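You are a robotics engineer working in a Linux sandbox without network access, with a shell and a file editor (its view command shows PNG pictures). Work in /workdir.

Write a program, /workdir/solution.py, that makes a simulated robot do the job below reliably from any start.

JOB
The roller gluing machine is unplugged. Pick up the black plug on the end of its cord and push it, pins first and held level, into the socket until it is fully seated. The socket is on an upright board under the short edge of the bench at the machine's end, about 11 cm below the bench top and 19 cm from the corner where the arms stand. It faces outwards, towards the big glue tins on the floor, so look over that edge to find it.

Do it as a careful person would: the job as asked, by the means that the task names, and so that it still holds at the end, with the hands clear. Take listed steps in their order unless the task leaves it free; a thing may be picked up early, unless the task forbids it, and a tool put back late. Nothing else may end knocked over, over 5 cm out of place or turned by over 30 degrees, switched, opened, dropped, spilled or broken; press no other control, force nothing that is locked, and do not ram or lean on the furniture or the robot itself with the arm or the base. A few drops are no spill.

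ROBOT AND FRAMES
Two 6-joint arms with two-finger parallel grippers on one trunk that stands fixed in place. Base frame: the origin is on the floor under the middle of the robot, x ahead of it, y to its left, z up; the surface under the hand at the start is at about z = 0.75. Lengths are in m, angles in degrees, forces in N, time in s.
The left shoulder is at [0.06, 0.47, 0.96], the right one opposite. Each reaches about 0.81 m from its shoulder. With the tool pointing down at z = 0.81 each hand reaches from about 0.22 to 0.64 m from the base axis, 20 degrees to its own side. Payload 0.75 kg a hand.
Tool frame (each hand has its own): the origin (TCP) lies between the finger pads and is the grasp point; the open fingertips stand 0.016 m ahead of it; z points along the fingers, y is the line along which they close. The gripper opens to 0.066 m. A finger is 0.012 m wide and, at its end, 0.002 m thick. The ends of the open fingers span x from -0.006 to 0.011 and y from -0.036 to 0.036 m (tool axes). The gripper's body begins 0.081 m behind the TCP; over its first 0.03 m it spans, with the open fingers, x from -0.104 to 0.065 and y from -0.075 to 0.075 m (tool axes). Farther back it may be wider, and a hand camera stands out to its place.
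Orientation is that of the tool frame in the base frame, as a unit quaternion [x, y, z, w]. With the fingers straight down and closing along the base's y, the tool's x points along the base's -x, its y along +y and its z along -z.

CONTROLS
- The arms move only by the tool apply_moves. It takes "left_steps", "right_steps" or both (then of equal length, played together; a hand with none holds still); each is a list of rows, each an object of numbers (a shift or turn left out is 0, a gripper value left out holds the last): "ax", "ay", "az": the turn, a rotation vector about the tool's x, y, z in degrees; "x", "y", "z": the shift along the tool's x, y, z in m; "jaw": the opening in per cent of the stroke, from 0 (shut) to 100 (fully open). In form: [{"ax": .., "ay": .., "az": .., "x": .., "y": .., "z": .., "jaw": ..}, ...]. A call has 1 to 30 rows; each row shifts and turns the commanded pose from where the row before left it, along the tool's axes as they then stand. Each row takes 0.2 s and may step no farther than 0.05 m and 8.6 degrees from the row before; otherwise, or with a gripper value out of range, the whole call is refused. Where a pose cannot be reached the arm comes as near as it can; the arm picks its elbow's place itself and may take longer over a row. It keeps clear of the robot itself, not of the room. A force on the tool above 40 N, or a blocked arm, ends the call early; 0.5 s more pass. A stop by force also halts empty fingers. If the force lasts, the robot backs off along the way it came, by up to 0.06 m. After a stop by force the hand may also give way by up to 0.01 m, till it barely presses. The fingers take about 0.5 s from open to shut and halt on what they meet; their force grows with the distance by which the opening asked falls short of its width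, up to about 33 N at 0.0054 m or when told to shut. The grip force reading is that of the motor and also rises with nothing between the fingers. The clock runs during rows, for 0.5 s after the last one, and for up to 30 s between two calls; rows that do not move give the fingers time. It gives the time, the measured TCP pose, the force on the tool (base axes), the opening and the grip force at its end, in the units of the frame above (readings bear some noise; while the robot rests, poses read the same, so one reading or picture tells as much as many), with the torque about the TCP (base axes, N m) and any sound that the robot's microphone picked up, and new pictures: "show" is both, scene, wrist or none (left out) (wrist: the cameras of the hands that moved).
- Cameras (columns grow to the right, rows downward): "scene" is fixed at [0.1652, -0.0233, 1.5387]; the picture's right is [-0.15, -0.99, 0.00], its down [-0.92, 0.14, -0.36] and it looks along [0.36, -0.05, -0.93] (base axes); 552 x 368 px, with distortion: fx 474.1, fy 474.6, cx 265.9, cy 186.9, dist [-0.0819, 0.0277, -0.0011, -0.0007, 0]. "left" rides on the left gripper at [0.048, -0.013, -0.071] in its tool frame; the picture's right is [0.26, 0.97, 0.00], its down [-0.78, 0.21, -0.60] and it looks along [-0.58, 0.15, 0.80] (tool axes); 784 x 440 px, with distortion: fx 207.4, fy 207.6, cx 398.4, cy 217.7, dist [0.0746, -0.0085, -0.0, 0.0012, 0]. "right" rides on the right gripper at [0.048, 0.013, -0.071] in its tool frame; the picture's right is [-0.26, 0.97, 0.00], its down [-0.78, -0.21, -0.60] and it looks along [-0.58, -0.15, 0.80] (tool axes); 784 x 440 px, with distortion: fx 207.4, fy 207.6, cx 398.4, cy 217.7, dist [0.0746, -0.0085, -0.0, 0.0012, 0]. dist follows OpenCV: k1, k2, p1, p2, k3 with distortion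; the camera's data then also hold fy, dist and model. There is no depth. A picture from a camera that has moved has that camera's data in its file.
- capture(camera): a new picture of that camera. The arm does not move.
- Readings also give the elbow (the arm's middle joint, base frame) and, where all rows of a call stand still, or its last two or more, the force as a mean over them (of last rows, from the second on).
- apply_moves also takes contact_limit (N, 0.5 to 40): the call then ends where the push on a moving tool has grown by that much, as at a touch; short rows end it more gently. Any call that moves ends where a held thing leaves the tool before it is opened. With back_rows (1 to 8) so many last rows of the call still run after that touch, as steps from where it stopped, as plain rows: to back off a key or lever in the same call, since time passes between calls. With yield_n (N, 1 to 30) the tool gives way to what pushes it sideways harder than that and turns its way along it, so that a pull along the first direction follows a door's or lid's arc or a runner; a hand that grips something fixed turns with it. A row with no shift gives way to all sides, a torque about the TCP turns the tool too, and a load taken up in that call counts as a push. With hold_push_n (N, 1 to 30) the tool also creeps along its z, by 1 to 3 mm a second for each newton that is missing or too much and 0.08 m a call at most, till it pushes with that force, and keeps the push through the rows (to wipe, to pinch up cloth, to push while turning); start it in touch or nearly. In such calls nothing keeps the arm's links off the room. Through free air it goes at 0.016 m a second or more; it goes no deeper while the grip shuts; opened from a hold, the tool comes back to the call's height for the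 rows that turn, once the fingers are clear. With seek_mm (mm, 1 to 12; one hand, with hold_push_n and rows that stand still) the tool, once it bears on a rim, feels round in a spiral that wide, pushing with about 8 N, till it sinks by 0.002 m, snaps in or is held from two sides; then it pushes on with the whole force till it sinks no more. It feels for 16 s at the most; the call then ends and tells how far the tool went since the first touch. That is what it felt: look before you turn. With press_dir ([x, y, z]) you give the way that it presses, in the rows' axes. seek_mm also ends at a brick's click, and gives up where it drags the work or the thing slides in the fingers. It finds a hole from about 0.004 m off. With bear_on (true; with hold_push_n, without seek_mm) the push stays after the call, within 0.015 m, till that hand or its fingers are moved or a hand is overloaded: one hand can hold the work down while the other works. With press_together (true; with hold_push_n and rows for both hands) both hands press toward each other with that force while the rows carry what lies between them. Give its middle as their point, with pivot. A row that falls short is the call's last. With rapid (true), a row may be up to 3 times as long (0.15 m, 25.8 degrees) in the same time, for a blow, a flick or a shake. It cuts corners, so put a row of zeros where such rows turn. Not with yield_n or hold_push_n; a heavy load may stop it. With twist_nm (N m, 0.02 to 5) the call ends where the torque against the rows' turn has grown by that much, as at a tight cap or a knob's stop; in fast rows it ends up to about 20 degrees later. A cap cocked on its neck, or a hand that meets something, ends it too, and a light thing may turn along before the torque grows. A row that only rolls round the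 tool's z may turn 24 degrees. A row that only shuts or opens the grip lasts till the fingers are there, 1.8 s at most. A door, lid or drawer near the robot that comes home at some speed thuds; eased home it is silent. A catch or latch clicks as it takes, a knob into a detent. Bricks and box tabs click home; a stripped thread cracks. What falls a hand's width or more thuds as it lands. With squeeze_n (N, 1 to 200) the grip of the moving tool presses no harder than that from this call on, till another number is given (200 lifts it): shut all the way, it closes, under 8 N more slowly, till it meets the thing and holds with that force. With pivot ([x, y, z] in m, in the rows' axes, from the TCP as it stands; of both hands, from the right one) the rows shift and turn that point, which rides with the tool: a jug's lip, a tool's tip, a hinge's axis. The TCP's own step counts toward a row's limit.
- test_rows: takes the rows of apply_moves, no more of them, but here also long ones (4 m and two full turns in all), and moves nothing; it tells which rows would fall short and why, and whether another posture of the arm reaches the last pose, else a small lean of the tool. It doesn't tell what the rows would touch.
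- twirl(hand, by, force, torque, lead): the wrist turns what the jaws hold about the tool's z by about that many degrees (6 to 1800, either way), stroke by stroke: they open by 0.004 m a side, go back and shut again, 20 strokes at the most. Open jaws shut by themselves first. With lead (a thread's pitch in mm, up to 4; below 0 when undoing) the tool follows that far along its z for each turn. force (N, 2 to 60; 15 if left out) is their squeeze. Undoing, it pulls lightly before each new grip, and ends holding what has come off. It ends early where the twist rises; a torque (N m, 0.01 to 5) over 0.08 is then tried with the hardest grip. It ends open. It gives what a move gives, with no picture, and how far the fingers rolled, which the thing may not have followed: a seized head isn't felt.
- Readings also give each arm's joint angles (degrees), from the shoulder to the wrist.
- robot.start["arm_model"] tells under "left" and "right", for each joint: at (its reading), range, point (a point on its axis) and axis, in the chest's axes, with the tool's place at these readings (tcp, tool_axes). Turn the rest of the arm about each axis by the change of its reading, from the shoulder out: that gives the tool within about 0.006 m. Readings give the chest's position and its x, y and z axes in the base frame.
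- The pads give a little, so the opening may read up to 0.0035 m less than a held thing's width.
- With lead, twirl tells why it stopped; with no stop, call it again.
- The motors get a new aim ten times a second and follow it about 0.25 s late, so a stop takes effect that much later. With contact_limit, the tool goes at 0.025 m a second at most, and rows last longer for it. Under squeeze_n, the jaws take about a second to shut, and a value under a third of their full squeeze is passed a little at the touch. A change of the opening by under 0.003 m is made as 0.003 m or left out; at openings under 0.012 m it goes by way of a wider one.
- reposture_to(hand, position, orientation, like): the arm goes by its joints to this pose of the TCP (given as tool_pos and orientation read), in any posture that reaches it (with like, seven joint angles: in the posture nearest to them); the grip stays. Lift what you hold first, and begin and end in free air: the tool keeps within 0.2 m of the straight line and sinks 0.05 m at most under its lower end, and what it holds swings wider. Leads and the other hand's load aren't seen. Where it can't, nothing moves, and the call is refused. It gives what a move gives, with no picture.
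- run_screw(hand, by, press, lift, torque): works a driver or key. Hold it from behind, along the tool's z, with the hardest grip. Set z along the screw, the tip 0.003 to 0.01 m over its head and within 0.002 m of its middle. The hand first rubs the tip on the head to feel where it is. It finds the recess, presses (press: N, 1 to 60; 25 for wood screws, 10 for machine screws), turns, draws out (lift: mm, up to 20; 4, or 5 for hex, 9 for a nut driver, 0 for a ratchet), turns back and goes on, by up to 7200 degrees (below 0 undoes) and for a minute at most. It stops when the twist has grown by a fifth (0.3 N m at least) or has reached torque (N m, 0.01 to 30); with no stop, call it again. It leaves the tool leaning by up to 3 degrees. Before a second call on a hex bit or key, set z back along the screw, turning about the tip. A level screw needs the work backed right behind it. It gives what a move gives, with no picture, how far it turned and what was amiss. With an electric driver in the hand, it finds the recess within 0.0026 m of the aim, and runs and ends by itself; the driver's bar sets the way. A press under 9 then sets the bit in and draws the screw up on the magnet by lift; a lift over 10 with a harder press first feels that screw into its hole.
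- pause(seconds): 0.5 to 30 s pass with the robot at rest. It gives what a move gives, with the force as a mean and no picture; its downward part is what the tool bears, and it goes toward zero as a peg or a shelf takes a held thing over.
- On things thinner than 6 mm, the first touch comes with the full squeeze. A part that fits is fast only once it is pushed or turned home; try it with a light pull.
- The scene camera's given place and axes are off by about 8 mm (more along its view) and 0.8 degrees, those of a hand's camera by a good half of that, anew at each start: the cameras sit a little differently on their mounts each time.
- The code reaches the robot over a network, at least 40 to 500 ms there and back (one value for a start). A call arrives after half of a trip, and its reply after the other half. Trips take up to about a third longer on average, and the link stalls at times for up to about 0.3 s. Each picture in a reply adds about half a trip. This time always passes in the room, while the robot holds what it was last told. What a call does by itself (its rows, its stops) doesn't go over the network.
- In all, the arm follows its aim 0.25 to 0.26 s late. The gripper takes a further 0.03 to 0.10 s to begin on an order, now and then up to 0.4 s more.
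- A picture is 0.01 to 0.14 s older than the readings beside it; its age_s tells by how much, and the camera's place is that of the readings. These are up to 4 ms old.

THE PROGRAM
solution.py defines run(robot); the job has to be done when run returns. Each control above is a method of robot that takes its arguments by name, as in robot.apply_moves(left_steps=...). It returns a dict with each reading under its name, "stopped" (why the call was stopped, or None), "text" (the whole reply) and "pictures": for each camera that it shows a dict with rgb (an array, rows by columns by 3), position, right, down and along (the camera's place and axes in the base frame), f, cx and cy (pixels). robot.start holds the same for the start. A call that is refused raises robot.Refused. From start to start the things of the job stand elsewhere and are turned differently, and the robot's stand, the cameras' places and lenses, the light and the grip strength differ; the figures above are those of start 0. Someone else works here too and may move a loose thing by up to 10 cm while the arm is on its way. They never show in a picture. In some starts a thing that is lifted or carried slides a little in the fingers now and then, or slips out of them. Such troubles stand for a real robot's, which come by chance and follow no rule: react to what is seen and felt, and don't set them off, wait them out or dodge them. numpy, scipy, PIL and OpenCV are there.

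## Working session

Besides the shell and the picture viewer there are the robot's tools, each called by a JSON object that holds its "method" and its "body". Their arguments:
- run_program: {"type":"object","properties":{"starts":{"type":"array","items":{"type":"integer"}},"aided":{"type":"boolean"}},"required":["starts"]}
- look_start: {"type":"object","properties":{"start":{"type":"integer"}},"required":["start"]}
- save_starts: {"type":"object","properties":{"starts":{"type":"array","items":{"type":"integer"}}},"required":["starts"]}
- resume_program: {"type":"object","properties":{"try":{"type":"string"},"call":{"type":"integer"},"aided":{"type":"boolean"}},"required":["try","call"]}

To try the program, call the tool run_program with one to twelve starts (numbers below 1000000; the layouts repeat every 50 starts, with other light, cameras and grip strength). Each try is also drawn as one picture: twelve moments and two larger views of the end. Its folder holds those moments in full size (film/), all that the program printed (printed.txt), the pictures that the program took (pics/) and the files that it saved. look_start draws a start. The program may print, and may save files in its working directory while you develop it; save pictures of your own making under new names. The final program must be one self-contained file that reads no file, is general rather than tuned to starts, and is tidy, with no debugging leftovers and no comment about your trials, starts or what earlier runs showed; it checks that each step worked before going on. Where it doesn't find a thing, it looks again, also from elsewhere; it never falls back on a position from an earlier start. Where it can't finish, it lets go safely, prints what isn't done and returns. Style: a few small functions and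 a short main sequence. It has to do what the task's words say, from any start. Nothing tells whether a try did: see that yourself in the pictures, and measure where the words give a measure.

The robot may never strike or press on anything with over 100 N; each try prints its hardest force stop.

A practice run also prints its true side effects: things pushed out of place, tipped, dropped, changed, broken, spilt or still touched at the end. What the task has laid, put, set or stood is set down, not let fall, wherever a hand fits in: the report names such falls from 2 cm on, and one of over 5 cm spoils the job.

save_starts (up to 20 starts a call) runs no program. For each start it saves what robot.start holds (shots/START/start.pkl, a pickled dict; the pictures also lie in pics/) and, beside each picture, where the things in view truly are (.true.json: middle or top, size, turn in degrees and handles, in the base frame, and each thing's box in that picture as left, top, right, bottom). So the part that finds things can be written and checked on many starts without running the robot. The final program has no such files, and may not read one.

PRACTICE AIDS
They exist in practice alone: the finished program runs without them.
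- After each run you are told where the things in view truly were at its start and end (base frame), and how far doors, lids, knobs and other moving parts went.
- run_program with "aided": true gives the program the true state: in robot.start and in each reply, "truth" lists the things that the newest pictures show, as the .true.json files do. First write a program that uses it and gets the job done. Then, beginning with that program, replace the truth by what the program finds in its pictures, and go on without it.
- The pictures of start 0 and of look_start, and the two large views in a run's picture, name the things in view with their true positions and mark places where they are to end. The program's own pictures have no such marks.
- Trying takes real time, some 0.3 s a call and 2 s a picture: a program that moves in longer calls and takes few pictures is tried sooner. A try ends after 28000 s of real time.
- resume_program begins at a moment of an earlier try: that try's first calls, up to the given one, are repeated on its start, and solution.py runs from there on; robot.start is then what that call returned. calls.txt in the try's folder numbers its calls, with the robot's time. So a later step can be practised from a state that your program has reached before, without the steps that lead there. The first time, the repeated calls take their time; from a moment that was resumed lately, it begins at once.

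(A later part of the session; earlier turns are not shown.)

```bash
cd /workdir && cat build.sh && wc -l src/*.py && cat src/a_geometry.py src/c_arm.py
```

```text
#!/bin/sh
cd /workdir; cat src/a_geometry.py src/b_vision.py src/c_arm.py src/d_job.py > solution.py
[ "$1" = final ] || cat $1 src/z_debug.py >> solution.py
python -c "import ast;ast.parse(open('solution.py').read())"
  102 src/a_geometry.py
  166 src/b_vision.py
  189 src/c_arm.py
  382 src/d_job.py
   51 src/z_debug.py
  890 total
import itertools

import cv2
import numpy as np
from scipy.optimize import least_squares
from scipy.spatial.transform import Rotation

MM = 0.001


# ---------------------------------------------------------------- poses (4 x 4 matrices)

def pose(axes=np.eye(3), origin=(0, 0, 0)):
    return np.vstack([np.column_stack([axes, origin]), [0, 0, 0, 1]])


def shift(x=0, y=0, z=0):
    return pose(origin=(x, y, z))


def turn(x=0, y=0, z=0):
    return pose(Rotation.from_rotvec((x, y, z), degrees=True).as_matrix())


def aim(z, x):
    """The turn whose z axis is z and whose x axis is nearest to x."""
    z, y = unit(z), unit(np.cross(z, x))
    return pose(np.column_stack([np.cross(y, z), y, z]))


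def unit(v):
    return np.asarray(v) / (np.linalg.norm(v, axis=-1, keepdims=True) + 1e-12)


def inv(a):
    return np.linalg.inv(a)


def carry(a, points):
    return np.asarray(points) @ a[:3, :3].T + a[:3, 3]


def between(a, b):
    """The shift and the turn (degrees) that lead from a to b, in a's axes."""
    d = inv(a) @ b
    return np.r_[d[:3, 3], Rotation.from_matrix(d[:3, :3]).as_rotvec(degrees=True)]


def moved(a, by):
    return a @ shift(*by[:3]) @ turn(*by[3:])


def heading(a):
    return np.degrees(np.arctan2(a[1, 0], a[0, 0]))


# ---------------------------------------------------------------- shapes (convex parts, as points)

def rounded(corners, radius):
    k = np.arange(150) + 0.5
    z, angle = 1 - k / 75, 2.39996 * k
    ball = np.column_stack([np.sqrt(1 - z * z) * np.cos(angle), np.sqrt(1 - z * z) * np.sin(angle), z])
    return (np.array(corners, float)[:, None] + radius * ball).reshape(-1, 3) * MM


def block(x, y, z, radius):
    return rounded(list(itertools.product(*[(a + radius, b - radius) for a, b in (x, y, z)])), radius)


def ring(centre, radius, axis):
    angle = np.linspace(0, 2 * np.pi, 24, endpoint=False)
    circle = radius * np.column_stack([np.cos(angle), np.sin(angle), 0 * angle])
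    return (np.roll(circle, axis + 1, 1) + centre) * MM


def fingers(width, front, back):
    """The two wedges of a gripper between two depths (mm) along the tool's z."""
    tip, root = np.array([-2.2, 7.9, 0.35, 2.0]), np.array([-17.7, 17.6, 4.35, 20.4])
    cuts = [(tip + (root - tip) * (16 - z) / 46, z) for z in (front, back)]
    return [np.array([(x, side * (width / 2 / MM + y), z) for cut, z in cuts for x in cut[:2] for y in cut[2:]]) * MM
            for side in (1, -1)]


def finger_shape(width, back):
    """The fingers' outline from their tips to a depth (mm) along the tool's z."""
    return [(part, 1) for part in fingers(width, 16, back)] + [(part, None) for part in fingers(width, back + 1, -60)]


# A shape lists its parts with a weight for their outlines: above 0 for a dark part, below 0 for a bright one,
# None for a part that only hides others.
# The plug's origin is the middle of its body, its pins point along -z and its cord along -y.
# The socket's origin is the middle of its face, and its z points out of the face.
BODY = block((-18, 18), (-20, 20), (-12, 12), 6)
BOOT = np.vstack([ring((0, y, 0), 5.5, 1) for y in (-18, -35.5)])
PINS = [rounded([(x, 0, -12), (x, 0, -28.7)], 2.3) for x in (-9.5, 9.5)]
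PLUG = [(BODY, 1), (BOOT, 1)]
SOCKET = [(block((-42, 42), (-42, 42), (-9.5, 0), 3), -0.5)] + [(ring((x, 0, 0.4), 2.65, 2), 3) for x in (-9.5, 9.5)]
PIN_TIPS = shift(z=-0.031)
HAND = block((-110, 75), (-85, 85), (-230, 20), 5)
HAND_CORNERS = np.array([(x, side * y, z) for side in (1, -1) for x, y, z in
                         ((22, 75, -81), (-22, 75, -81), (65, 25, -67), (-104, 25, -95))]) * MM
BENCH = 0.75


# ---------------------------------------------------------------- moving

STIFFNESS = np.array([2.8, 3.2, 4.0, 1.5, 2.0, 1.0])    # N m for each degree that a joint is off its aim
SAG = np.array([0.1, 0.9, -0.15, 0, 0.25, 0])           # degrees by which a joint rests beyond its aim
FRICTION = np.array([0.25, 1.35, 0.35, 0, 0.4, 0])      # degrees of aim that pass before a bending joint follows
JOINTS = [0, 1, 3, 4, 5, 6]
STRETCHED = 50


class Chain:
    """The kinematics of one arm."""

    def __init__(self, start, side):
        model = start["arm_model"][side]
        chest = pose(np.transpose(start["chest axes"]), start["chest position"])
        self.zero = np.array(model["at"])[JOINTS]
        self.low, self.high = np.array(model["range"])[JOINTS].T
        self.axes = unit(np.array(model["axis"])[JOINTS] @ chest[:3, :3].T)
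        self.points = carry(chest, model["point"])[JOINTS]
        self.end = chest @ pose(Rotation.from_matrix(np.transpose(model["tool_axes"])).as_matrix(), model["tcp"])

    def forward(self, joints):
        """The tool's pose and the Jacobian."""
        link, axes, points = np.eye(4), [], []
        spins = Rotation.from_rotvec(self.axes * (joints - self.zero)[:, None], degrees=True).as_matrix()
        for axis, point, spin in zip(self.axes, self.points, spins):
            axes.append(link[:3, :3] @ axis)
            points.append(carry(link, point))
            link = link @ pose(spin, point - spin @ point)
        tool = link @ self.end
        return tool, np.vstack([np.cross(axes, tool[:3, 3] - points).T, np.transpose(axes)])

    def solve(self, goal, joints):
        """The joints near the given ones that put the tool at goal, or None."""
        for _ in range(60):
            tool, jac = self.forward(joints)
            miss = np.r_[goal[:3, 3] - tool[:3, 3], Rotation.from_matrix(goal[:3, :3] @ tool[:3, :3].T).as_rotvec()]
            if np.abs(miss).max() < 1e-5:
                return joints
            step = np.degrees(np.linalg.solve(jac.T @ jac + 1e-5 * np.eye(6), jac.T @ miss))
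            joints = joints + step * min(1, 20 / np.abs(step).max())
            joints[2] = max(joints[2], 3)
        return None

    def postures(self, goal):
        """All elbow-up postures for goal within the joints' ranges."""
        heading = np.degrees(np.arctan2(*(goal[:3, 3] - self.points[0])[1::-1]))
        here = np.degrees(np.arctan2(*(self.end[:3, 3] - self.points[0])[1::-1]))
        first = self.solve(goal, np.array([self.zero[0] + self.axes[0, 2] * (heading - here), 40, 70, 0, 50, 0]))
        if first is None:
            return []
        both = [first, first * (1, 1, 1, 1, -1, 1) + (0, 0, 0, 180, 0, 180)]
        both = [(joints + 180) % 360 - 180 for joints in both]
        return [joints for joints in both if np.all((self.low < joints) & (joints < self.high))]


class Trouble(Exception):
    """A step did not work."""


def insist(worked, otherwise):
    if not worked:
        raise Trouble(otherwise)


class Arm(Chain):
    """One arm: moves planned in its joints, with their friction allowed for, and its hand's camera."""

    def __init__(self, robot, side):
        super().__init__(robot.start, side)
        self.robot, self.side = robot, side
        self.lead = np.array([FRICTION, -FRICTION]) - SAG
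        self.mount, self.mount_score, self.brightest = None, 0, robot.start["pictures"][side]["rgb"]
        self.held, self.taken_at, self.other, self.clicked = None, None, None, False
        self.halt(robot.start)

    def note(self, reply):
        self.reply = reply
        self.tool = pose(Rotation.from_quat(reply[self.side + "_orientation"]).as_matrix(), reply[self.side + "_tool_pos"])
        self.width = reply[self.side + "_width"]
        angles = np.array(reply[self.side + "_joint angles"], float)[JOINTS]
        joints = self.solve(self.tool, angles)
        self.joints = angles if joints is None else joints

    def halt(self, reply):
        """At the start and after a stop of either arm, the rows count from where the tool stands."""
        self.note(reply)
        self.sent = self.joints

    def nearest(self, goal, held, joints, damping=0.1):
        """The joints near the given ones that bring what the tool holds nearest to goal, its place before its turn."""
        def misses(trial):
            miss = between(goal, self.forward(trial)[0] @ held)
            return np.r_[3 * miss[:3] / MM, miss[3:], damping * (trial - joints)]

        low, high = self.low + 0.4, np.clip(joints, self.high - 0.2 - np.maximum(self.lead[0], 0.2), self.high) + 1e-6
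        return least_squares(misses, np.clip(joints, low, high), bounds=(low, high), xtol=1e-6).x

    def drive(self, aims, jaw=None, rest=0, stride=0.04, **options):
        """Leads the joints' aims straight to new ones; tells whether the move ran to its end."""
        aims = np.clip(aims, self.low + 0.05, self.high - 0.05)
        for count in itertools.count(1):
            path = [self.forward(joints)[0] for joints in np.linspace(self.sent, aims, count + 1)]
            steps = np.array([between(a, b) for a, b in zip(path, path[1:])])
            if np.all(np.linalg.norm(steps.reshape(-1, 2, 3), axis=2) < (stride, 7.5)):
                break
        rows = [dict(zip(("x", "y", "z", "ax", "ay", "az"), map(float, step))) for step in steps] + [{}] * rest
        if jaw is not None:
            rows[0]["jaw"] = jaw
        for part in np.array_split(rows, (len(rows) + 29) // 30):
            self.note(self.robot.apply_moves(**{self.side + "_steps": list(part)}, **options))
            self.clicked |= "snap" in str(self.reply.get("heard"))
            if self.reply["stopped"]:
                self.other.halt(self.reply)
            if self.reply["stopped"] or "out of reach" in self.reply["text"]:
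                self.halt(self.reply)
                return False
        self.sent = aims
        return True

    def lead_to(self, joints, **options):
        """One move to these joints, aiming past them by what each joint is known to lag."""
        before, miss = self.joints, joints - self.joints
        there = np.abs(miss) < np.minimum(FRICTION, 0.08)
        done = self.drive(np.where(there, self.sent, joints + np.where(miss > 0, *self.lead)), **options)
        lag = np.clip(self.sent - self.joints, -2 * FRICTION - SAG, 2 * FRICTION - SAG)
        for lead, way in zip(self.lead, (1, -1)) if done else ():
            learnt = np.where(way * (self.joints - before) > 0.1, (lead + lag) / 2, way * np.maximum(way * lead, way * lag))
            lead[:] = np.where(way * miss > 0.08, learnt, lead)
        return done

    def reach(self, joints, within=1.0, **options):
        """Moves to these joints and, given a tolerance (m), corrects till the tool rests that near.
        With the elbow nearly straight, friction alone can read as a blow, so it goes on there while it gains ground."""
        off = np.inf
        for _ in range(5):
            done = self.lead_to(joints, **options)
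            before, off = off, np.linalg.norm(between(self.tool, self.forward(joints)[0])[:3])
            if off < within if done else self.joints[2] > STRETCHED or off > before - 0.001:
                break
        return done or off < 0.004

    def go(self, goal, held=np.eye(4), near=None, damping=0.1, **options):
        """Moves what the tool holds to goal, in the posture that it has or in one near the given joints."""
        return self.reach(self.nearest(goal, held, self.joints if near is None else np.array(near, float), damping), **options)

    def press(self, goal, held, force):
        """Aims the joints so that what the tool holds, held up short of goal, pushes with the force (N, base axes)."""
        joints = self.nearest(goal, held, self.joints, 0.5)
        tool, jac = self.forward(joints)
        torques = jac.T @ np.r_[force, np.cross(tool[:3, :3] @ held[:3, 3], force)]
        onward = self.nearest(shift(*0.005 * unit(force)) @ goal, held, joints, 0.5) - joints
        return self.drive(joints + np.where(onward > -0.02, *self.lead) + torques / STIFFNESS, rest=2)

    def relax(self):
        return self.drive(self.joints - SAG, rest=1)

    def grip(self, jaw):
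        self.drive(self.sent, jaw=jaw, rest=2)
        self.held = None

    def take(self, held, narrowest, widest):
        """Shuts the fingers on a thing at this pose in the tool's frame; tells whether they met it."""
        self.grip(0)
        if narrowest < self.width < widest:
            self.held, self.taken_at, self.clicked = held, self.joints, False
        return self.holds()

    def holds(self):
        return self.held is not None and self.width > 0.006

    def look(self, calibrate=False):
        """A picture from the hand. The open fingertips show how the camera really sits on the hand;
        each pixel's brightest value over all such pictures sets them off against a light ground."""
        self.drive(self.sent, show="wrist")
        picture = self.reply["pictures"][self.side]
        view = View(picture)
        if calibrate:
            self.brightest = np.maximum(self.brightest, picture["rgb"])
            tips = View({**picture, "rgb": self.brightest})
            score, seen = tips.find(finger_shape(self.width, -20), self.tool, 0.018, (0.3, 0.3, 0.3))
            if score > self.mount_score:
                self.mount, self.mount_score = inv(seen) @ view.place, score
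        if self.mount is not None:
            view.place = self.tool @ self.mount
        view.hidden = view.cover([carry(self.tool, part) for part in fingers(self.width, 16, -60)], 3)
        return view
```

```bash
cd /workdir && cat src/d_job.py
```

```text
# ---------------------------------------------------------------- finding the socket and the plug

FACING = turn(x=-90)           # the socket faces +y; a plug turned like this has its cord up
HAND_OVER = turn(z=195)        # the plug upright, its cord towards the left hand
ON_BOTH_PINS = [turn(x=tilt) for tilt in (-45, 0, 28)]                         # how the plug may rest on the bench
ON_ONE_PIN = [turn(x=25) @ turn(y=roll) for roll in (-30, 30)]
TAKING, PLUGGING = (44, 50, 74, 75, 44, 110), (38, 33, 95, 46, 20, -61)        # postures of the left arm
RESTING = np.array([4, -16, 118, 0, 77, 4])
RAISING = np.array([0, -12, 0, 0, 0, 0])
SURVEY = turn(z=45) @ turn(y=160) @ shift(0.03, 0, -0.13)                      # the right tool, looking at the origin


def find_socket(left):
    """Looks back under the bench's edge, from further places if need be."""
    guesses = [shift(x, y, BENCH - 0.11) @ FACING for x in np.arange(0.33, 0.64, 0.025) for y in np.arange(-0.12, 0.12, 0.015)]
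    for place in ((0.46, 0.13, 0.75), (0.40, 0.14, 0.72), (0.52, 0.14, 0.72), (0.46, 0.19, 0.78)):
        left.go(shift(*place) @ turn(x=-15) @ HAND_OVER @ boot_grip(50, 30), near=TAKING, jaw=100)
        view = left.look(calibrate=True)
        score, socket = best(view.find(SOCKET, at, 0.015, (5, 5, 5)) for at in view.search(SOCKET, guesses, 16, keep=3))
        if score > 0.6:
            return socket
    raise Trouble("the socket was not found")


def plug_on_bench(view, corner, spread, stances, expected=None):
    """The plug in a view of the bench, as expected or in one of the stances; or None."""
    turns = [turn(z=yaw) @ stance for yaw in range(0, 360, 20) for stance in stances]
    fits = [view.find(PLUG, shift(*spot), spread, (15, 4, 10), turns) for spot in dark_spots(view, corner)[:3]]
    if expected is not None:
        score, plug = view.find(PLUG, expected, 0.03, (8, 8, 8))
        fits.append((score + 0.05, plug))
    score, plug = best(fits)
    if score < 0.55:
        return None
    boot_in_bench = plug[2, 1] > np.sin(np.radians(37))        # then the outline was matched end for end
    return plug @ turn(z=180 * boot_in_bench)


def find_plug(robot, left, right, socket):
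    """The plug as the right hand sees it, and the scene camera's view, shifted to agree with that."""
    corner = socket[:2, 3] - (0.19, 0)
    scene = View(robot.capture(camera="scene")["pictures"]["scene"])
    scene.hidden = scene.cover([carry(arm.tool, HAND) for arm in (left, right)])
    seen = plug_on_bench(scene, corner, 0.008, ON_BOTH_PINS)
    spots = [shift(*corner + step, BENCH + 0.025) for step in ((0.13, -0.1), (0.05, -0.18), (0.19, -0.07))]
    for spot in spots if seen is None else [seen] + spots:
        right.go(shift(*spot[:3, 3]) @ SURVEY, near=(45, 40, 70, 0, 60, 0), damping=0.01, jaw=100)
        plug = plug_on_bench(right.look(calibrate=True), corner, 0.025, ON_BOTH_PINS + ON_ONE_PIN, seen)
        if plug is not None:
            if spot is seen and np.linalg.norm((plug - seen)[:2, 3]) < 0.05:
                scene.place = shift(*(plug - seen)[:3, 3]) @ scene.place
            return scene, plug
    raise Trouble("the plug was not found")


def follow(view, shape, guess, spread, name):
    """A thing that should be near the guess; searched for more widely if it is not."""
    found = view.find(shape, guess, spread, (5, 5, 5))
    if found[0] < 0.65:
        turns = [turn(*by) for by in itertools.product((-14, 0, 14), repeat=3) if np.count_nonzero(by) < 3]
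        score, at = view.find(shape, guess, spread + 0.008, (8, 8, 8), turns)
        found = best([found, (score - 0.05, at)])
    if found[0] < 0.5:
        raise Trouble(f"the {name} is not where it should be")
    return found[1]


# ---------------------------------------------------------------- picking the plug up and handing it over

def body_grip(lean, side, flip):
    """The right tool in the plug's frame: across the body from behind, leaning away from the cord."""
    return shift(0, 0.004, -0.006) @ turn(x=-lean) @ turn(y=side) @ aim((0, 0, -1), (0, flip, 0)) @ shift(-0.003, 0, -0.016)


def boot_grip(rise, swing):
    """The left tool in the plug's frame: across the cord's boot, slanting towards the body."""
    along = (turn(y=-swing) @ turn(x=rise))[:3, :3] @ (0, 0, -1)
    return shift(0, -0.0235, 0) @ aim(along, (0, 1, 0)) @ shift(-0.008, 0, -0.016)


def spare_reach(arm, tool, posture):
    """The degrees by which the shoulder could still be lowered with the tool there."""
    return arm.high[1] - arm.nearest(tool, np.eye(4), np.array(posture, float), 0.01)[1]


def choose_boot_grip(left, socket):
    """The farther the socket, the more the hand has to point along the arm."""
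    for grip in (boot_grip(50, 30), boot_grip(46, 35), boot_grip(42, 40)):
        if spare_reach(left, socket @ shift(z=0.02) @ grip, PLUGGING) > 3:
            break
    return grip


def choose_meeting(left, socket, grip):
    """Where the plug changes hands: over the bench's end, and well within the left arm's reach."""
    for nearer, yaw in ((0.06, 0), (0.075, 5), (0.09, 10), (0.105, 15)):
        meeting = shift(socket[0, 3] - nearer, socket[1, 3] - 0.10, BENCH + 0.07) @ turn(z=yaw) @ HAND_OVER
        if spare_reach(left, meeting @ grip, TAKING) > 7:
            break
    return meeting


def strain(joints):
    """How hard a posture is on the arm: 0 when it is well within its reach."""
    return max(0, 18 - joints[2]) + 3 * max(0, joints[1] - 67) + max(0, 15 - joints[4]) + max(0, abs(joints[5]) - 165)


def crowding(view, clutter, tool):
    """How low the hand's corners hang over the bench and over the things on it."""
    corners = carry(tool, HAND_CORNERS)
    u, v = np.int32(np.clip(view.pixels(corners), 0, view.size - 1)).T
    height = (corners[:, 2] - BENCH) / MM
    return 0.5 * clutter[v, u] @ np.maximum(170 - height, 0) + 2 * max(0, 60 - height.min())


def choose_body_grip(right, plug, meeting, scene):
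    """The grip, the plug's pose in it, the postures for taking and giving, and whether the left hand has room then.
    The cord unwinds on the way. A grip that leans towards the cord leaves no room,
    and only serves to stand a tipped plug up, so that a better grip reaches it."""
    clutter = clutter_round(scene, plug[:3, 3])
    standing = shift(*meeting[:3, 3]) @ turn(z=-20) @ turn(x=12)
    leans = [(-45, -1, 100), (-30, -1, 100), (0, -1, 25), (10, -1, 10), (10, 1, 30)]
    leans += itertools.product((20, 30, 45), (1, -1), [0])
    choices = []
    for (lean, flip, tightness), side in itertools.product(leans, (0, -6, 6, -12, 12)):
        grip, squared, goal = body_grip(lean, side, flip), body_grip(lean, 0, flip), meeting if lean >= 0 else standing
        unwind = (heading(goal) + 30) % 360 - (heading(plug) + 30) % 360
        for take, give in itertools.product(right.postures(plug @ grip), right.postures(goal @ squared)):
            winds = abs((give - take) @ (1, 0, 0, 0, 0, -1) - unwind) > 180
            cost = tightness + 3 * (strain(take) + strain(give)) + crowding(scene, clutter, plug @ grip)
            choices.append((cost + 3 * abs(side) + 0.2 * abs(lean - 25) + 30 * winds, grip, inv(squared), take, give, lean >= 0))
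    insist(choices, "the plug is out of reach")
    return min(choices, key=lambda choice: choice[0])[1:]


def hover(right, plug, grip, posture, height, spread):
    """Takes the open hand to a height over its grip, and sees the plug from there."""
    insist(right.go(shift(z=height) @ plug @ grip, near=posture, stride=0.02), "the right hand met something")
    return follow(right.look(calibrate=True), PLUG, plug, spread, "plug")


def pick_up(right, scene, plug, meeting):
    """Takes the plug by its body and holds it up for the left hand. It plans anew if the plug looks otherwise from near."""
    for _ in range(3):
        grip, held, take, give, leaves_room = choose_body_grip(right, plug, meeting, scene)
        _p('grip', between(np.eye(4), grip)[:3] * 1000, grip[:3, 2], take, give, leaves_room)
        right.reach(take + RAISING)
        planned, plug = plug, hover(right, plug, grip, take, 0.05, 0.02)
        if np.linalg.norm(between(planned, plug)[3:]) < 18:
            break
        right.reach(right.joints + RAISING)
    plug = hover(right, plug, grip, take, 0.02, 0.006)
    insist(right.go(plug @ grip, within=0.002, stride=0.015), "the right hand met something")
    insist(right.take(held, 0.031, 0.040), "the plug was not gripped")
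    insist(right.go(shift(z=0.04) @ right.tool, stride=0.015), "the plug was not lifted")
    for joints in (give + RAISING / 2, give):
        insist(right.reach(joints, stride=0.02) and right.width > 0.031, "the plug left the right hand")
    if not leaves_room:
        right.taken_at = right.joints
        raise Trouble("the plug had to be stood up first")


def plug_on_offer(view, right, guess, spread):
    """The plug between the right fingers, as the left hand sees it."""
    shape = PLUG + [(carry(inv(right.held), part), None) for part in fingers(right.width + 0.001, 16, -60)]
    turns = [turn(z=yaw) @ turn(x=tilt) for yaw in (-7, 0, 7) for tilt in (-16, -8, 0, 8, 16)]
    score, plug = view.find(shape, guess, spread, (6, 6, 6), turns)
    return plug if score > 0.65 else follow(view, shape, guess, spread + 0.01, "plug")


def hand_over(right, left, grip):
    """The left hand takes the plug by the boot, and the right hand goes to rest."""
    plug = right.tool @ right.held
    for back, spread, jaw in ((0.08, 0.05, 100), (0.045, 0.012, 100), (0.02, 0.006, 45)):
        done = left.go(plug @ grip @ shift(z=-back), near=TAKING, damping=0.01, stride=back / 2, jaw=jaw)
        insist(done, "the left hand met something")
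        plug = plug_on_offer(left.look(calibrate=back > 0.05), right, plug, spread)
    for _ in range(4):
        insist(left.go(plug @ grip, within=0.001, stride=0.01), "the left hand met something")
        plug = plug_on_offer(left.look(), right, plug, 0.004)
        _p('   boot', between(plug @ grip, left.tool) * (1e3, 1e3, 1e3, 1, 1, 1))
        if np.linalg.norm(between(plug @ grip, left.tool)[:3]) < 0.0025:
            break
    insist(left.take(inv(left.tool) @ plug, 0.008, 0.012), "the boot was not gripped")
    right.grip(100)
    right.go(right.tool @ shift(z=-0.06))
    right.reach(RESTING)
    left.held = inv(left.tool) @ follow(left.look(), PLUG, left.tool @ left.held, 0.006, "plug")
    _p('   held', between(inv(grip), left.held) * (1e3, 1e3, 1e3, 1, 1, 1))
    insist(np.linalg.norm(between(inv(grip), left.held)[3:]) < 15, "the plug sits askew in the left hand")


def set_down(arm):
    """Lowers the held plug on to the bench where it was taken: turned elsewhere, its cord would twist it over."""
    plug = arm.forward(arm.taken_at)[0] @ arm.held
    plug = shift(z=BENCH - carry(plug, np.vstack([BODY] + PINS))[:, 2].min()) @ plug
    arm.reach(arm.taken_at + RAISING / 2, stride=0.02)
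    arm.go(shift(z=-0.003) @ plug, arm.held, stride=0.01)


def clear_hands(left, right):
    """Puts a held plug back on the bench, and takes both hands up and away, open."""
    if left.tool[2, 3] < BENCH:
        left.go(shift(y=0.05) @ left.tool, damping=0.5, stride=0.01)
        left.go(shift(z=0.16) @ left.tool, stride=0.02)
    for arm, jaw in ((left, 45), (right, 100)):
        if arm.holds():
            set_down(arm)
        arm.grip(jaw)
        arm.go(arm.tool @ shift(z=-0.05), damping=0.5, stride=0.015)
        arm.reach(arm.joints + RAISING)
        arm.reach(RESTING)


# ---------------------------------------------------------------- plugging in

ENTRIES = np.array([(-0.2, 0.3), (-0.8, 0.3), (0.6, 0.3), (-0.2, -0.5), (-0.2, 1.0)]) * MM        # aims at the holes


def plug_in_fingers(view, left):
    """The plug held by its boot. Between flat pads it swings two ways but hardly slides, unless the picture says so."""
    guess, pads = left.tool @ left.held, shift(y=-0.027) @ aim((0, 1, 0), left.held[1, :3])
    shape = [(carry(inv(pads), part), weight) for part, weight in PLUG]
    score, at = view.fit(shape, guess @ pads, guess @ pads, (0.0002, 0.0005, 0.0005, 2, 0.5, 3), (2, 2, 1.5, 1.5, 1, 1))
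    _p('   pads', round(score, 2), between(guess @ pads, at) * (1e3, 1e3, 1e3, 1, 1, 1))
    slid_score, slid = view.find(PLUG, guess, 0.004, (5, 5, 5))
    score, plug = best([(score, at @ inv(pads)), (slid_score - 0.07, slid)])
    return plug if score > 0.55 else follow(view, PLUG, guess, 0.004, "plug")


def track(view, socket):
    """The socket with its holes hidden. Its rim alone tells its turn and distance poorly, so it is held to the last sight."""
    score, at = view.fit(SOCKET, socket, socket, [0.001] * 3 + [0.3] * 3, (2, 2, 1.5, 1.5, 1, 1))
    _p('   track', round(score, 2), between(socket, at) * (1e3, 1e3, 1e3, 1, 1, 1))
    return at if score > 0.6 else follow(view, SOCKET, socket, 0.004, "socket")


def sight(left, socket, spread=None):
    """Sees the held plug and the socket in one picture; gives the socket and the pin tips' shift and turn from it."""
    insist(left.holds(), "the plug left the left hand")
    view = left.look()
    plug = plug_in_fingers(view, left)
    left.held = inv(left.tool) @ plug
    view.hidden |= view.cover([carry(plug, part) for part in [BODY, BOOT] + PINS], 3)
    socket = follow(view, SOCKET, socket, spread, "socket") if spread else track(view, socket)
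    _p('   tips', between(socket, plug @ PIN_TIPS) * (1e3, 1e3, 1e3, 1, 1, 1), _depth())
    return socket, between(socket, plug @ PIN_TIPS)


def line_up(left, socket, miss, entry):
    """Steers the pin tips to the mouths of the holes, picture by picture; gives the last sight."""
    for _ in range(10):
        gap, lined_up = miss[2], np.hypot(*miss[:2] - entry) < 0.002 and np.linalg.norm(miss[3:]) < 6
        if gap < (0.0008 if lined_up else -0.003):
            break
        goal = shift(*entry, -0.0015 if lined_up and gap < 0.003 else max(0.6 * gap - 0.001, 0.001))
        left.go(socket @ goal, left.held @ PIN_TIPS, damping=0.1 if gap > 0.008 else 0.5, stride=0.01)
        socket, miss = sight(left, socket)
    return socket, miss


def urge(left, socket, gap, entry, force):
    """Pushes the pins in, or draws them out, and gives a new sight. Once they are in the holes, the force slants
    along the line from the boot to them, so that the plug neither swings in the fingers nor jams."""
    way = (0, 0.7 * (gap < -0.0012), -1)
    left.press(socket @ shift(*entry, gap), left.held @ PIN_TIPS, force * socket[:3, :3] @ way)
    _p('   force', force)
    return sight(left, socket)


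def slide_in(left, socket, miss, entry):
    """Pushes ever harder, and draws back if that fails; gives the socket, and whether the pins now bear the plug."""
    for force in (3, 5, 7, 9, 11, 13, 15, 18):
        if miss[2] > -0.009 and (force <= 7 or miss[2] < -0.003):
            socket, miss = urge(left, socket, miss[2], entry, force)
    for force in (-3, -6, -9, -12) if miss[2] > -0.0065 else ():
        if miss[2] < -0.003:
            socket, miss = urge(left, socket, miss[2], entry, force)
    return socket, miss[2] < -0.004


def start_pins(left, socket):
    """Carries the plug over the edge and gets its pins into the holes.
    Each run comes from above and afar, so that no joint has to turn back against its friction near the holes."""
    insist(left.go(shift(0, 0.07, 0.16) @ socket, left.held, PLUGGING, damping=0.01, stride=0.02), "the plug was not carried")
    left.held = inv(left.tool) @ follow(left.look(), PLUG, left.tool @ left.held, 0.006, "plug")
    for entry in ENTRIES:
        for rise, gap, spread in ((0.04, 0.06, 0.03), (0.015, 0.03, 0.01), (0.005, 0.014, 0.01)):
            insist(left.go(socket @ shift(0, -rise, gap), left.held @ PIN_TIPS, stride=0.015), "the plug was not carried")
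            socket, miss = sight(left, socket, spread)
        socket, entered = slide_in(left, *line_up(left, socket, miss, entry), entry)
        if entered:
            return socket
        left.go(socket @ shift(z=0.015), left.held @ PIN_TIPS, damping=0.5, stride=0.01)
    raise Trouble("the pins did not go into the holes")


def inspect(left, socket):
    """The socket, and how far the back of the plug in it stands off its face. Looks from farther back if need be."""
    for _ in range(3):
        view = left.look()
        fingers_alone = view.hidden
        view.hidden = view.hidden | view.cover([carry(socket, block((-20, 20), (-45, 22), (0, 42), 5))])
        seen = view.find(SOCKET, socket, 0.01, (3, 3, 3))[1]
        view.hidden = fingers_alone
        guesses = [seen @ shift(z=z) for z in np.arange(0.012, 0.03, 0.003)]
        score, plug = best(view.fit(PLUG, at, at, (0.0005, 0.001, 0.003, 2, 2, 2), (2, 1.5, 1, 1)) for at in guesses)
        _p('   tips', round(score, 2), between(seen, plug @ PIN_TIPS) * (1e3, 1e3, 1e3, 1, 1, 1), _depth())
        if score > 0.45:
            return seen, between(seen, plug)[2] + 0.012
        left.go(shift(0, 0.012, 0.005) @ left.tool, damping=0.5)
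    raise Trouble("the plug did not stay in the socket")


def push(left, socket, tip, back):
    """Pushes on the middle of the plug's back with shut fingertips, ever harder till it clicks, and backs off open."""
    left.grip(0)
    if left.width > 0.003:
        left.grip(100)
    else:
        left.go(socket @ shift(z=back + 0.003), tip, within=0.002, stride=0.01, damping=0.2)
        for force in (6, 12, 17, 22, 27, 32, 38):
            off = between(socket, left.tool @ tip)
            _p('   finger', force, off * (1e3, 1e3, 1e3, 1, 1, 1))
            if np.hypot(*off[:2]) > 0.01 or not left.press(socket @ shift(z=off[2]), tip, -force * socket[:3, 2]) or left.clicked:
                break
        left.relax()
    left.go(shift(-0.005, 0.025, 0.01) @ left.tool, stride=0.01, damping=0.5)
    left.grip(100)


def press_home(left, socket, grip):
    """Lets go of the boot, which lies too far from the pins' line for a firm push, and pushes the plug's back."""
    left.relax()
    left.grip(45)
    left.go(shift(-0.015, 0.04, 0.015) @ left.tool, stride=0.01, damping=0.5)
    tip = inv(aim(grip[:3, 2], (0, 1, 1)) @ shift(0.002, 0, -0.016))        # rolled so that the hand clears the bench
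    left.go(socket @ shift(0, -0.01, 0.065), tip, damping=0.2, jaw=100)
    socket, back = inspect(left, socket)
    for _ in range(5):
        left.go(socket @ shift(z=back + 0.018), tip, stride=0.01, damping=0.2)
        socket, back = inspect(left, socket)
        push(left, socket, tip, back)
        socket, back = inspect(left, socket)
        if left.clicked and back < 0.028:
            return
    raise Trouble("the plug is in the socket but did not click home")


def fetch_and_start(robot, left, right, socket, grip):
    """Gets the pins into the socket; after a mishap it clears the hands and begins again."""
    meeting = choose_meeting(left, socket, grip)
    for tries_left in range(5, -1, -1):
        try:
            pick_up(right, *find_plug(robot, left, right, socket), meeting)
            hand_over(right, left, grip)
            return start_pins(left, socket)
        except Trouble as trouble:
            _p('TROUBLE', trouble)
            if not tries_left:
                raise
            print(f"Once more: {trouble}.")
            clear_hands(left, right)
            socket = find_socket(left)


def run(robot):
    left, right = Arm(robot, "left"), Arm(robot, "right")
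    left.other, right.other = right, left
    try:
        right.reach(RESTING)
        socket = find_socket(left)
        grip = choose_boot_grip(left, socket)
        socket = fetch_and_start(robot, left, right, socket, grip)
        press_home(left, socket, grip)
        left.go(shift(-0.03, 0.06, 0.08) @ left.tool, damping=0.5)
        print("The plug is seated in the socket.")
    except (Trouble, robot.Refused) as trouble:
        print(f"The plug is not seated: {trouble}.")
        clear_hands(left, right)
```

```bash
cd /workdir && cat src/b_vision.py src/z_debug.py
```

```text
# ---------------------------------------------------------------- seeing

GLARE = 0.35        # pixels by which the bright side of an edge spreads over the dark one


def best(fits):
    return max(fits, key=lambda fit: fit[0], default=(0, None))


class View:
    """A picture, the camera that took it, and the fitting of outlines to its edges."""

    def __init__(self, picture, place=None):
        axes = np.column_stack([picture[k] for k in ("right", "down", "along")])
        self.place = pose(axes, picture["position"]) if place is None else place
        self.lens = np.array([[picture["f"], 0, picture["cx"]], [0, picture["fy"], picture["cy"]], [0, 0, 1]])
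        self.dist = np.array(picture["dist"], float)
        self.rgb = np.asarray(picture["rgb"], np.float32)
        self.grey = self.rgb @ np.float32([0.45, 0.45, 0.1])
        self.level = cv2.GaussianBlur(self.grey, (0, 0), 5) + 15
        self.size = np.array(self.grey.shape[::-1])
        self.hidden = np.zeros(self.grey.shape, np.uint8)

    def pixels(self, points):
        p = carry(inv(self.place), points)
        xy = p[:, :2] / np.maximum(p[:, 2:], 0.2 * np.linalg.norm(p, axis=1, keepdims=True))
        r2 = np.minimum((xy * xy).sum(1, keepdims=True), 4)
        xy = xy * (1 + self.dist[0] * r2 + self.dist[1] * r2 * r2) + r2 * self.dist[3:1:-1] \
            + 2 * xy * (xy @ self.dist[3:1:-1])[:, None]
        return xy * self.lens.diagonal()[:2] + self.lens[:2, 2]

    def rays(self, pixels):
        xy = cv2.undistortPoints(np.float64(pixels).reshape(-1, 1, 2), self.lens, self.dist)[:, 0]
        return np.column_stack([xy, np.ones(len(xy))]) @ self.place[:3, :3].T

    def cover(self, parts, margin=0):
        mask = np.zeros(self.grey.shape, np.uint8)
        for part in parts:
            hull = np.int32(np.round(cv2.convexHull(np.float32(self.pixels(part)))))
            cv2.fillConvexPoly(mask, hull, 1)
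            if margin:
                cv2.polylines(mask, [hull], True, 1, 2 * margin)
        return mask

    def outline(self, shape, at):
        """Points on the shape's outline (own frame), their outward normals in the picture, and their signs."""
        found, hulls = [], []
        for part, sign in shape:
            uv = self.pixels(carry(at, part))
            k = cv2.convexHull(np.float32(uv), returnPoints=False)[:, 0]
            hulls.append(uv[k])
            if sign is not None:
                k = np.r_[k, k[0]]
                run = np.r_[0, np.cumsum(np.linalg.norm(np.diff(uv[k], axis=0), axis=1))]
                s = np.arange(0, run[-1], 2.0)
                on, ahead, behind = (np.column_stack([np.interp((s + d) % run[-1], run, c)
                                                      for c in np.column_stack([uv[k], part[k]]).T])
                                     for d in (0, 1, -1))
                normal = unit((ahead - behind)[:, 1::-1] * (1, -1))
                found.append(np.column_stack([on, normal, np.full(len(s), sign), np.full(len(s), len(hulls) - 1)]))
        found = np.vstack(found)
        found = found[np.all((found[:, :2] > 3) & (found[:, :2] < self.size - 4), axis=1)]
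        for i, hull in enumerate(hulls):
            sides = unit((np.roll(hull, -1, 0) - hull)[:, ::-1] * (1, -1))
            outside = (found[:, :2] @ sides.T - (hull * sides).sum(1)).max(1) > 1.5
            found = found[outside | (found[:, 8] == i) | (found[:, 7] * (shape[i][1] or 0) < 0)]
        found = found[self.hidden[np.int32(found[:, 1]), np.int32(found[:, 0])] == 0]
        return found[:, 2:5], found[:, 5:7], found[:, 7]

    def slopes(self, blur):
        soft = cv2.GaussianBlur(self.grey, (0, 0), blur)
        return np.dstack(np.gradient(soft)[::-1]) * (blur + 0.7) / self.level[..., None]

    @staticmethod
    def edges(slopes, uv, normal, sign):
        """How strongly the picture brightens outwards (sign 1), darkens (-1) or does either (0) at uv[point, k]."""
        rise = (cv2.remap(slopes, np.float32(uv), None, cv2.INTER_LINEAR) * normal[:, None]).sum(2)
        return rise * np.sign(sign)[:, None]

    def search(self, shape, guesses, reach, keep=4):
        """Slides each guess across the picture by up to reach pixels; gives the best poses."""
        slopes, ranked = self.slopes(1.8), []
        steps = np.array(list(itertools.product(np.arange(-reach, reach + 1, 2.0), repeat=2)))
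        for at in guesses:
            points, normal, sign = (a[::2] for a in self.outline(shape, at))
            if len(points) > 8:
                uv = self.pixels(carry(at, points))[:, None] + steps
                score = np.abs(sign) @ np.tanh(self.edges(slopes, uv, normal, sign) / 0.15) / (np.abs(sign).sum() + 8)
                here = self.pixels([at[:3, 3]])[0]
                rays = unit(self.rays([here, here + steps[score.argmax()]]))
                slide = (rays[1] - rays[0]) * np.linalg.norm(at[:3, 3] - self.place[:3, 3])
                ranked.append((score.max(), shift(*slide) @ at))
        return [at for _, at in sorted(ranked, key=lambda r: -r[0])[:keep]]

    def fit(self, shape, at, prior, doubt, widths=(3, 3, 2, 2, 1.5, 1.5, 1, 1)):
        """Draws the outline on to the edges, held to prior with the doubt (m, degrees); gives a score and the pose."""
        slopes, across = self.slopes(0.7), np.arange(-8, 8.1, 0.25)
        stiffness, tiny = np.diag(1 / np.square(doubt)), np.array([1e-5] * 3 + [1e-2] * 3)
        for width in widths:
            points, normal, sign = self.outline(shape, at)
            if len(points) < 10:
                return 0, at
            uv = self.pixels(carry(at, points))
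            outward = (across - GLARE * np.sign(sign)[:, None])[..., None] * normal[:, None]
            edge = np.maximum(self.edges(slopes, uv[:, None] + outward, normal, sign), 0)
            peak = np.zeros_like(edge)
            peak[:, 1:-1] = np.tanh(edge[:, 1:-1] / 0.12) ** 2 * (edge[:, 1:-1] > edge[:, :-2]) * (edge[:, 1:-1] >= edge[:, 2:])
            jac = np.column_stack([((self.pixels(carry(moved(at, d), points)) - uv) * normal).sum(1)
                                   for d in np.diag(tiny)]) / tiny
            step = np.zeros(6)
            for _ in range(4):
                like = peak * np.exp(-0.5 * ((across - (jac @ step)[:, None]) / width) ** 2)
                like *= np.abs(sign)[:, None] / (like.sum(1, keepdims=True) + 0.25)
                weight = like.sum(1)[:, None] / (4 * width ** 2)
                step = np.linalg.solve(jac.T @ (weight * jac) + stiffness,
                                       jac.T @ (like @ across) / (4 * width ** 2) + stiffness @ between(at, prior))
            at = moved(at, step)
        agree = (np.sqrt(peak) * np.exp(-0.5 * (across - (jac @ step)[:, None]) ** 2)).max(1)
        return np.abs(sign) @ agree / (np.abs(sign).sum() + 10), at

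    def find(self, shape, guess, spread, doubt, turns=(np.eye(4),)):
        """The best fit within spread (m) of the guess, tried with each of the turns: its score and its pose."""
        sight = guess[:3, 3] - self.place[:3, 3]
        far = np.linalg.norm(sight)
        depths = 0.03 * np.arange(-int(spread / far / 0.03), int(spread / far / 0.03) + 1)
        guesses = [shift(*sight * depth) @ guess @ other for depth in depths for other in turns]
        starts = self.search(shape, guesses, 2 * np.ceil(0.6 * spread / far * self.lens[0, 0]), keep=6)
        return best([(0, guess)] + [self.fit(shape, at, at, [spread] * 3 + list(doubt)) for at in starts])

    def from_above(self, low, high, level):
        """A map of the level plane between two corners, 2 mm a pixel: its points and how wood-like each looks."""
        x, y = np.meshgrid(np.arange(low[0], high[0], 2 * MM), np.arange(low[1], high[1], 2 * MM))
        points = np.dstack([x, y, np.full(x.shape, level)])
        uv = np.float32(self.pixels(points.reshape(-1, 3)).reshape(*x.shape, 2))
        logs = np.log(cv2.GaussianBlur(self.rgb, (0, 0), 0.8) + 12)
        woody = np.minimum(logs[..., 1], np.log(180)) + 2 * (logs[..., 0] - logs[..., 2])
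        woody[self.hidden > 0] = np.nan
        return points, cv2.remap(np.float32(woody), uv, None, cv2.INTER_NEAREST, borderValue=np.nan)


def dark_spots(view, corner):
    """Places on the bench where a dark, plug-sized thing has bare wood round it, the likeliest first."""
    points, woody = view.from_above(corner + (-0.08, -0.42), corner + (0.46, 0.08), BENCH + 0.025)

    def round_about(radius):
        angles = np.linspace(0, 2 * np.pi, 24, endpoint=False)
        steps = np.int32(np.round(radius * np.column_stack([np.cos(angles), np.sin(angles)])))
        return np.sort([np.roll(woody, step, (0, 1)) for step in steps], axis=0)

    score = np.nan_to_num(round_about(21)[7] - np.maximum(round_about(6)[20], round_about(2)[20]))
    score[np.isnan(round_about(21)[17] + round_about(12)[23])] = 0
    score = cv2.GaussianBlur(score, (0, 0), 2)
    peaks = (score == cv2.dilate(score, np.ones((31, 31)))) & (score > 0.4)
    peaks[:35], peaks[-35:], peaks[:, :35], peaks[:, -35:] = (False,) * 4
    return points[peaks][np.argsort(-score[peaks])]


def clutter_round(view, spot):
    """Marks what differs from the bare wood round a spot on the bench."""
    logs = np.log(cv2.medianBlur(np.uint8(view.rgb), 13) + 12.0)
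    logs -= np.median(logs[view.cover([spot + ring((0, 0, 0), 60, 2)]) > 0], axis=0)
    differs = (np.abs(logs).max(2) > 0.5) | (np.ptp(logs, axis=2) > 0.14)
    differs[view.cover([spot + ring((0, 0, 0), 40, 2)]) > 0] = False
    return cv2.dilate(np.uint8(differs), np.ones((21, 21)))


# ======== DEBUG (not part of the final program)
import pickle, sys, time, traceback
np.set_printoptions(precision=1, suppress=True, linewidth=220)
_F = open('debug.txt', 'w')
def _p(*a): print(*a, file=_F, flush=True)
LOG = []; STATE = dict(calls=0, truth={}, n=0, t=0)
def _ypr(T): return np.round(Rotation.from_matrix(T[:3,:3]).as_euler('ZXY',degrees=True),1)
def _tr():
    t = STATE['truth'].get('roller gluing machine plug')
    return '' if t is None else f"T{np.round(np.array(t['centre'])*1000)} y{t['yaw']} t{t['tilt']}"
def _depth():
    t, s = STATE['truth'].get('roller gluing machine plug'), STATE['truth'].get('socket')
    return '' if not (t and s) else f"T{(t['centre'][1]-s['centre'][1])*1000-33:.0f}/{t['tilt']}"
def _checkpoint(arm, *more):
    pickle.dump(dict(call=STATE['calls'], arm={k: v for k, v in vars(arm).items() if k not in ('robot', 'reply')}, more=more), open(f"ckpt{STATE['calls']}.pkl", 'wb'))
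class _Spy:
    def __init__(s, robot):
        s._r = robot; s.start = robot.start; s.Refused = robot.Refused; s._see(robot.start)
    def _see(s, r):
        STATE['t'] = r.get('time_s') or STATE['t']
        for t in r.get('truth') or []: STATE['truth'][t['name']] = t
    def __getattr__(s, name):
        def f(**k):
            r = getattr(s._r, name)(**k); STATE['calls'] += 1; s._see(r); STATE['reply'] = r
            if r['stopped'] or 'out of reach' in r['text'] or r.get('heard'):
                _p('  !!', STATE['calls'], _who(), r['stopped'], r.get('heard'), [l[:150] for l in r['text'].split('\n') if 'reach' in l])
            return r
        return f
def _who():
    return '>'.join(f.name for f in traceback.extract_stack() if f.filename == traceback.extract_stack()[-1].filename and f.name not in ('run','_run','f','_who','_find','_drive','_look','<listcomp>','<genexpr>'))
_find0, _drive0, _look0, _run = View.find, Arm.drive, Arm.look, run
def _find(self, shape, guess, *a, **k):
    t0 = time.process_time(); score, at = _find0(self, shape, guess, *a, **k)
    name = 'socket' if shape[0][0] is SOCKET[0][0] else 'plug' if shape[0][0] is BODY else 'tips'
    d = between(guess, at) * ([1000] * 3 + [1] * 3)
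    _p(f"c{STATE['calls']} t{STATE['t']:.0f} #{len(LOG)} {_who()} {name} {score:.2f} at {at[:3,3]*1000} {_ypr(at)} d {d} ({time.process_time()-t0:.1f}s)", _tr() if name == 'plug' else '')
    LOG.append(dict(name=name, who=_who(), picture=self._pic, place=self.place.copy(), hidden=np.packbits(self.hidden > 0), shape=shape, guess=guess, args=(a, k), at=at, score=score, call=STATE['calls'], truth=dict(STATE['truth']), reply={k: v for k, v in STATE['reply'].items() if k != 'pictures'}))
    return score, at
_init0 = View.__init__
def _init(self, picture, *a): _init0(self, picture, *a); self._pic = picture
def _drive(self, aims, **k):
    ok = _drive0(self, aims, **k); r = self.reply
    if k.get("show") is None: _p(f"  c{STATE['calls']} {_who()} {self.side} p{self.tool[:3,3]*1000} q{self.joints} lag{self.sent-self.joints} w{self.width*1000:.1f} F{np.array(r.get(self.side+'_mean force') or r[self.side+'_force'])}", k or '')
    return ok
View.find, Arm.drive, View.__init__ = _find, _drive, _init
def run(robot):
    try: _run(_Spy(robot))
    except Exception: _p(traceback.format_exc()); print(traceback.format_exc()[-300:])
    pickle.dump(LOG, open('log.pkl', 'wb'))
```

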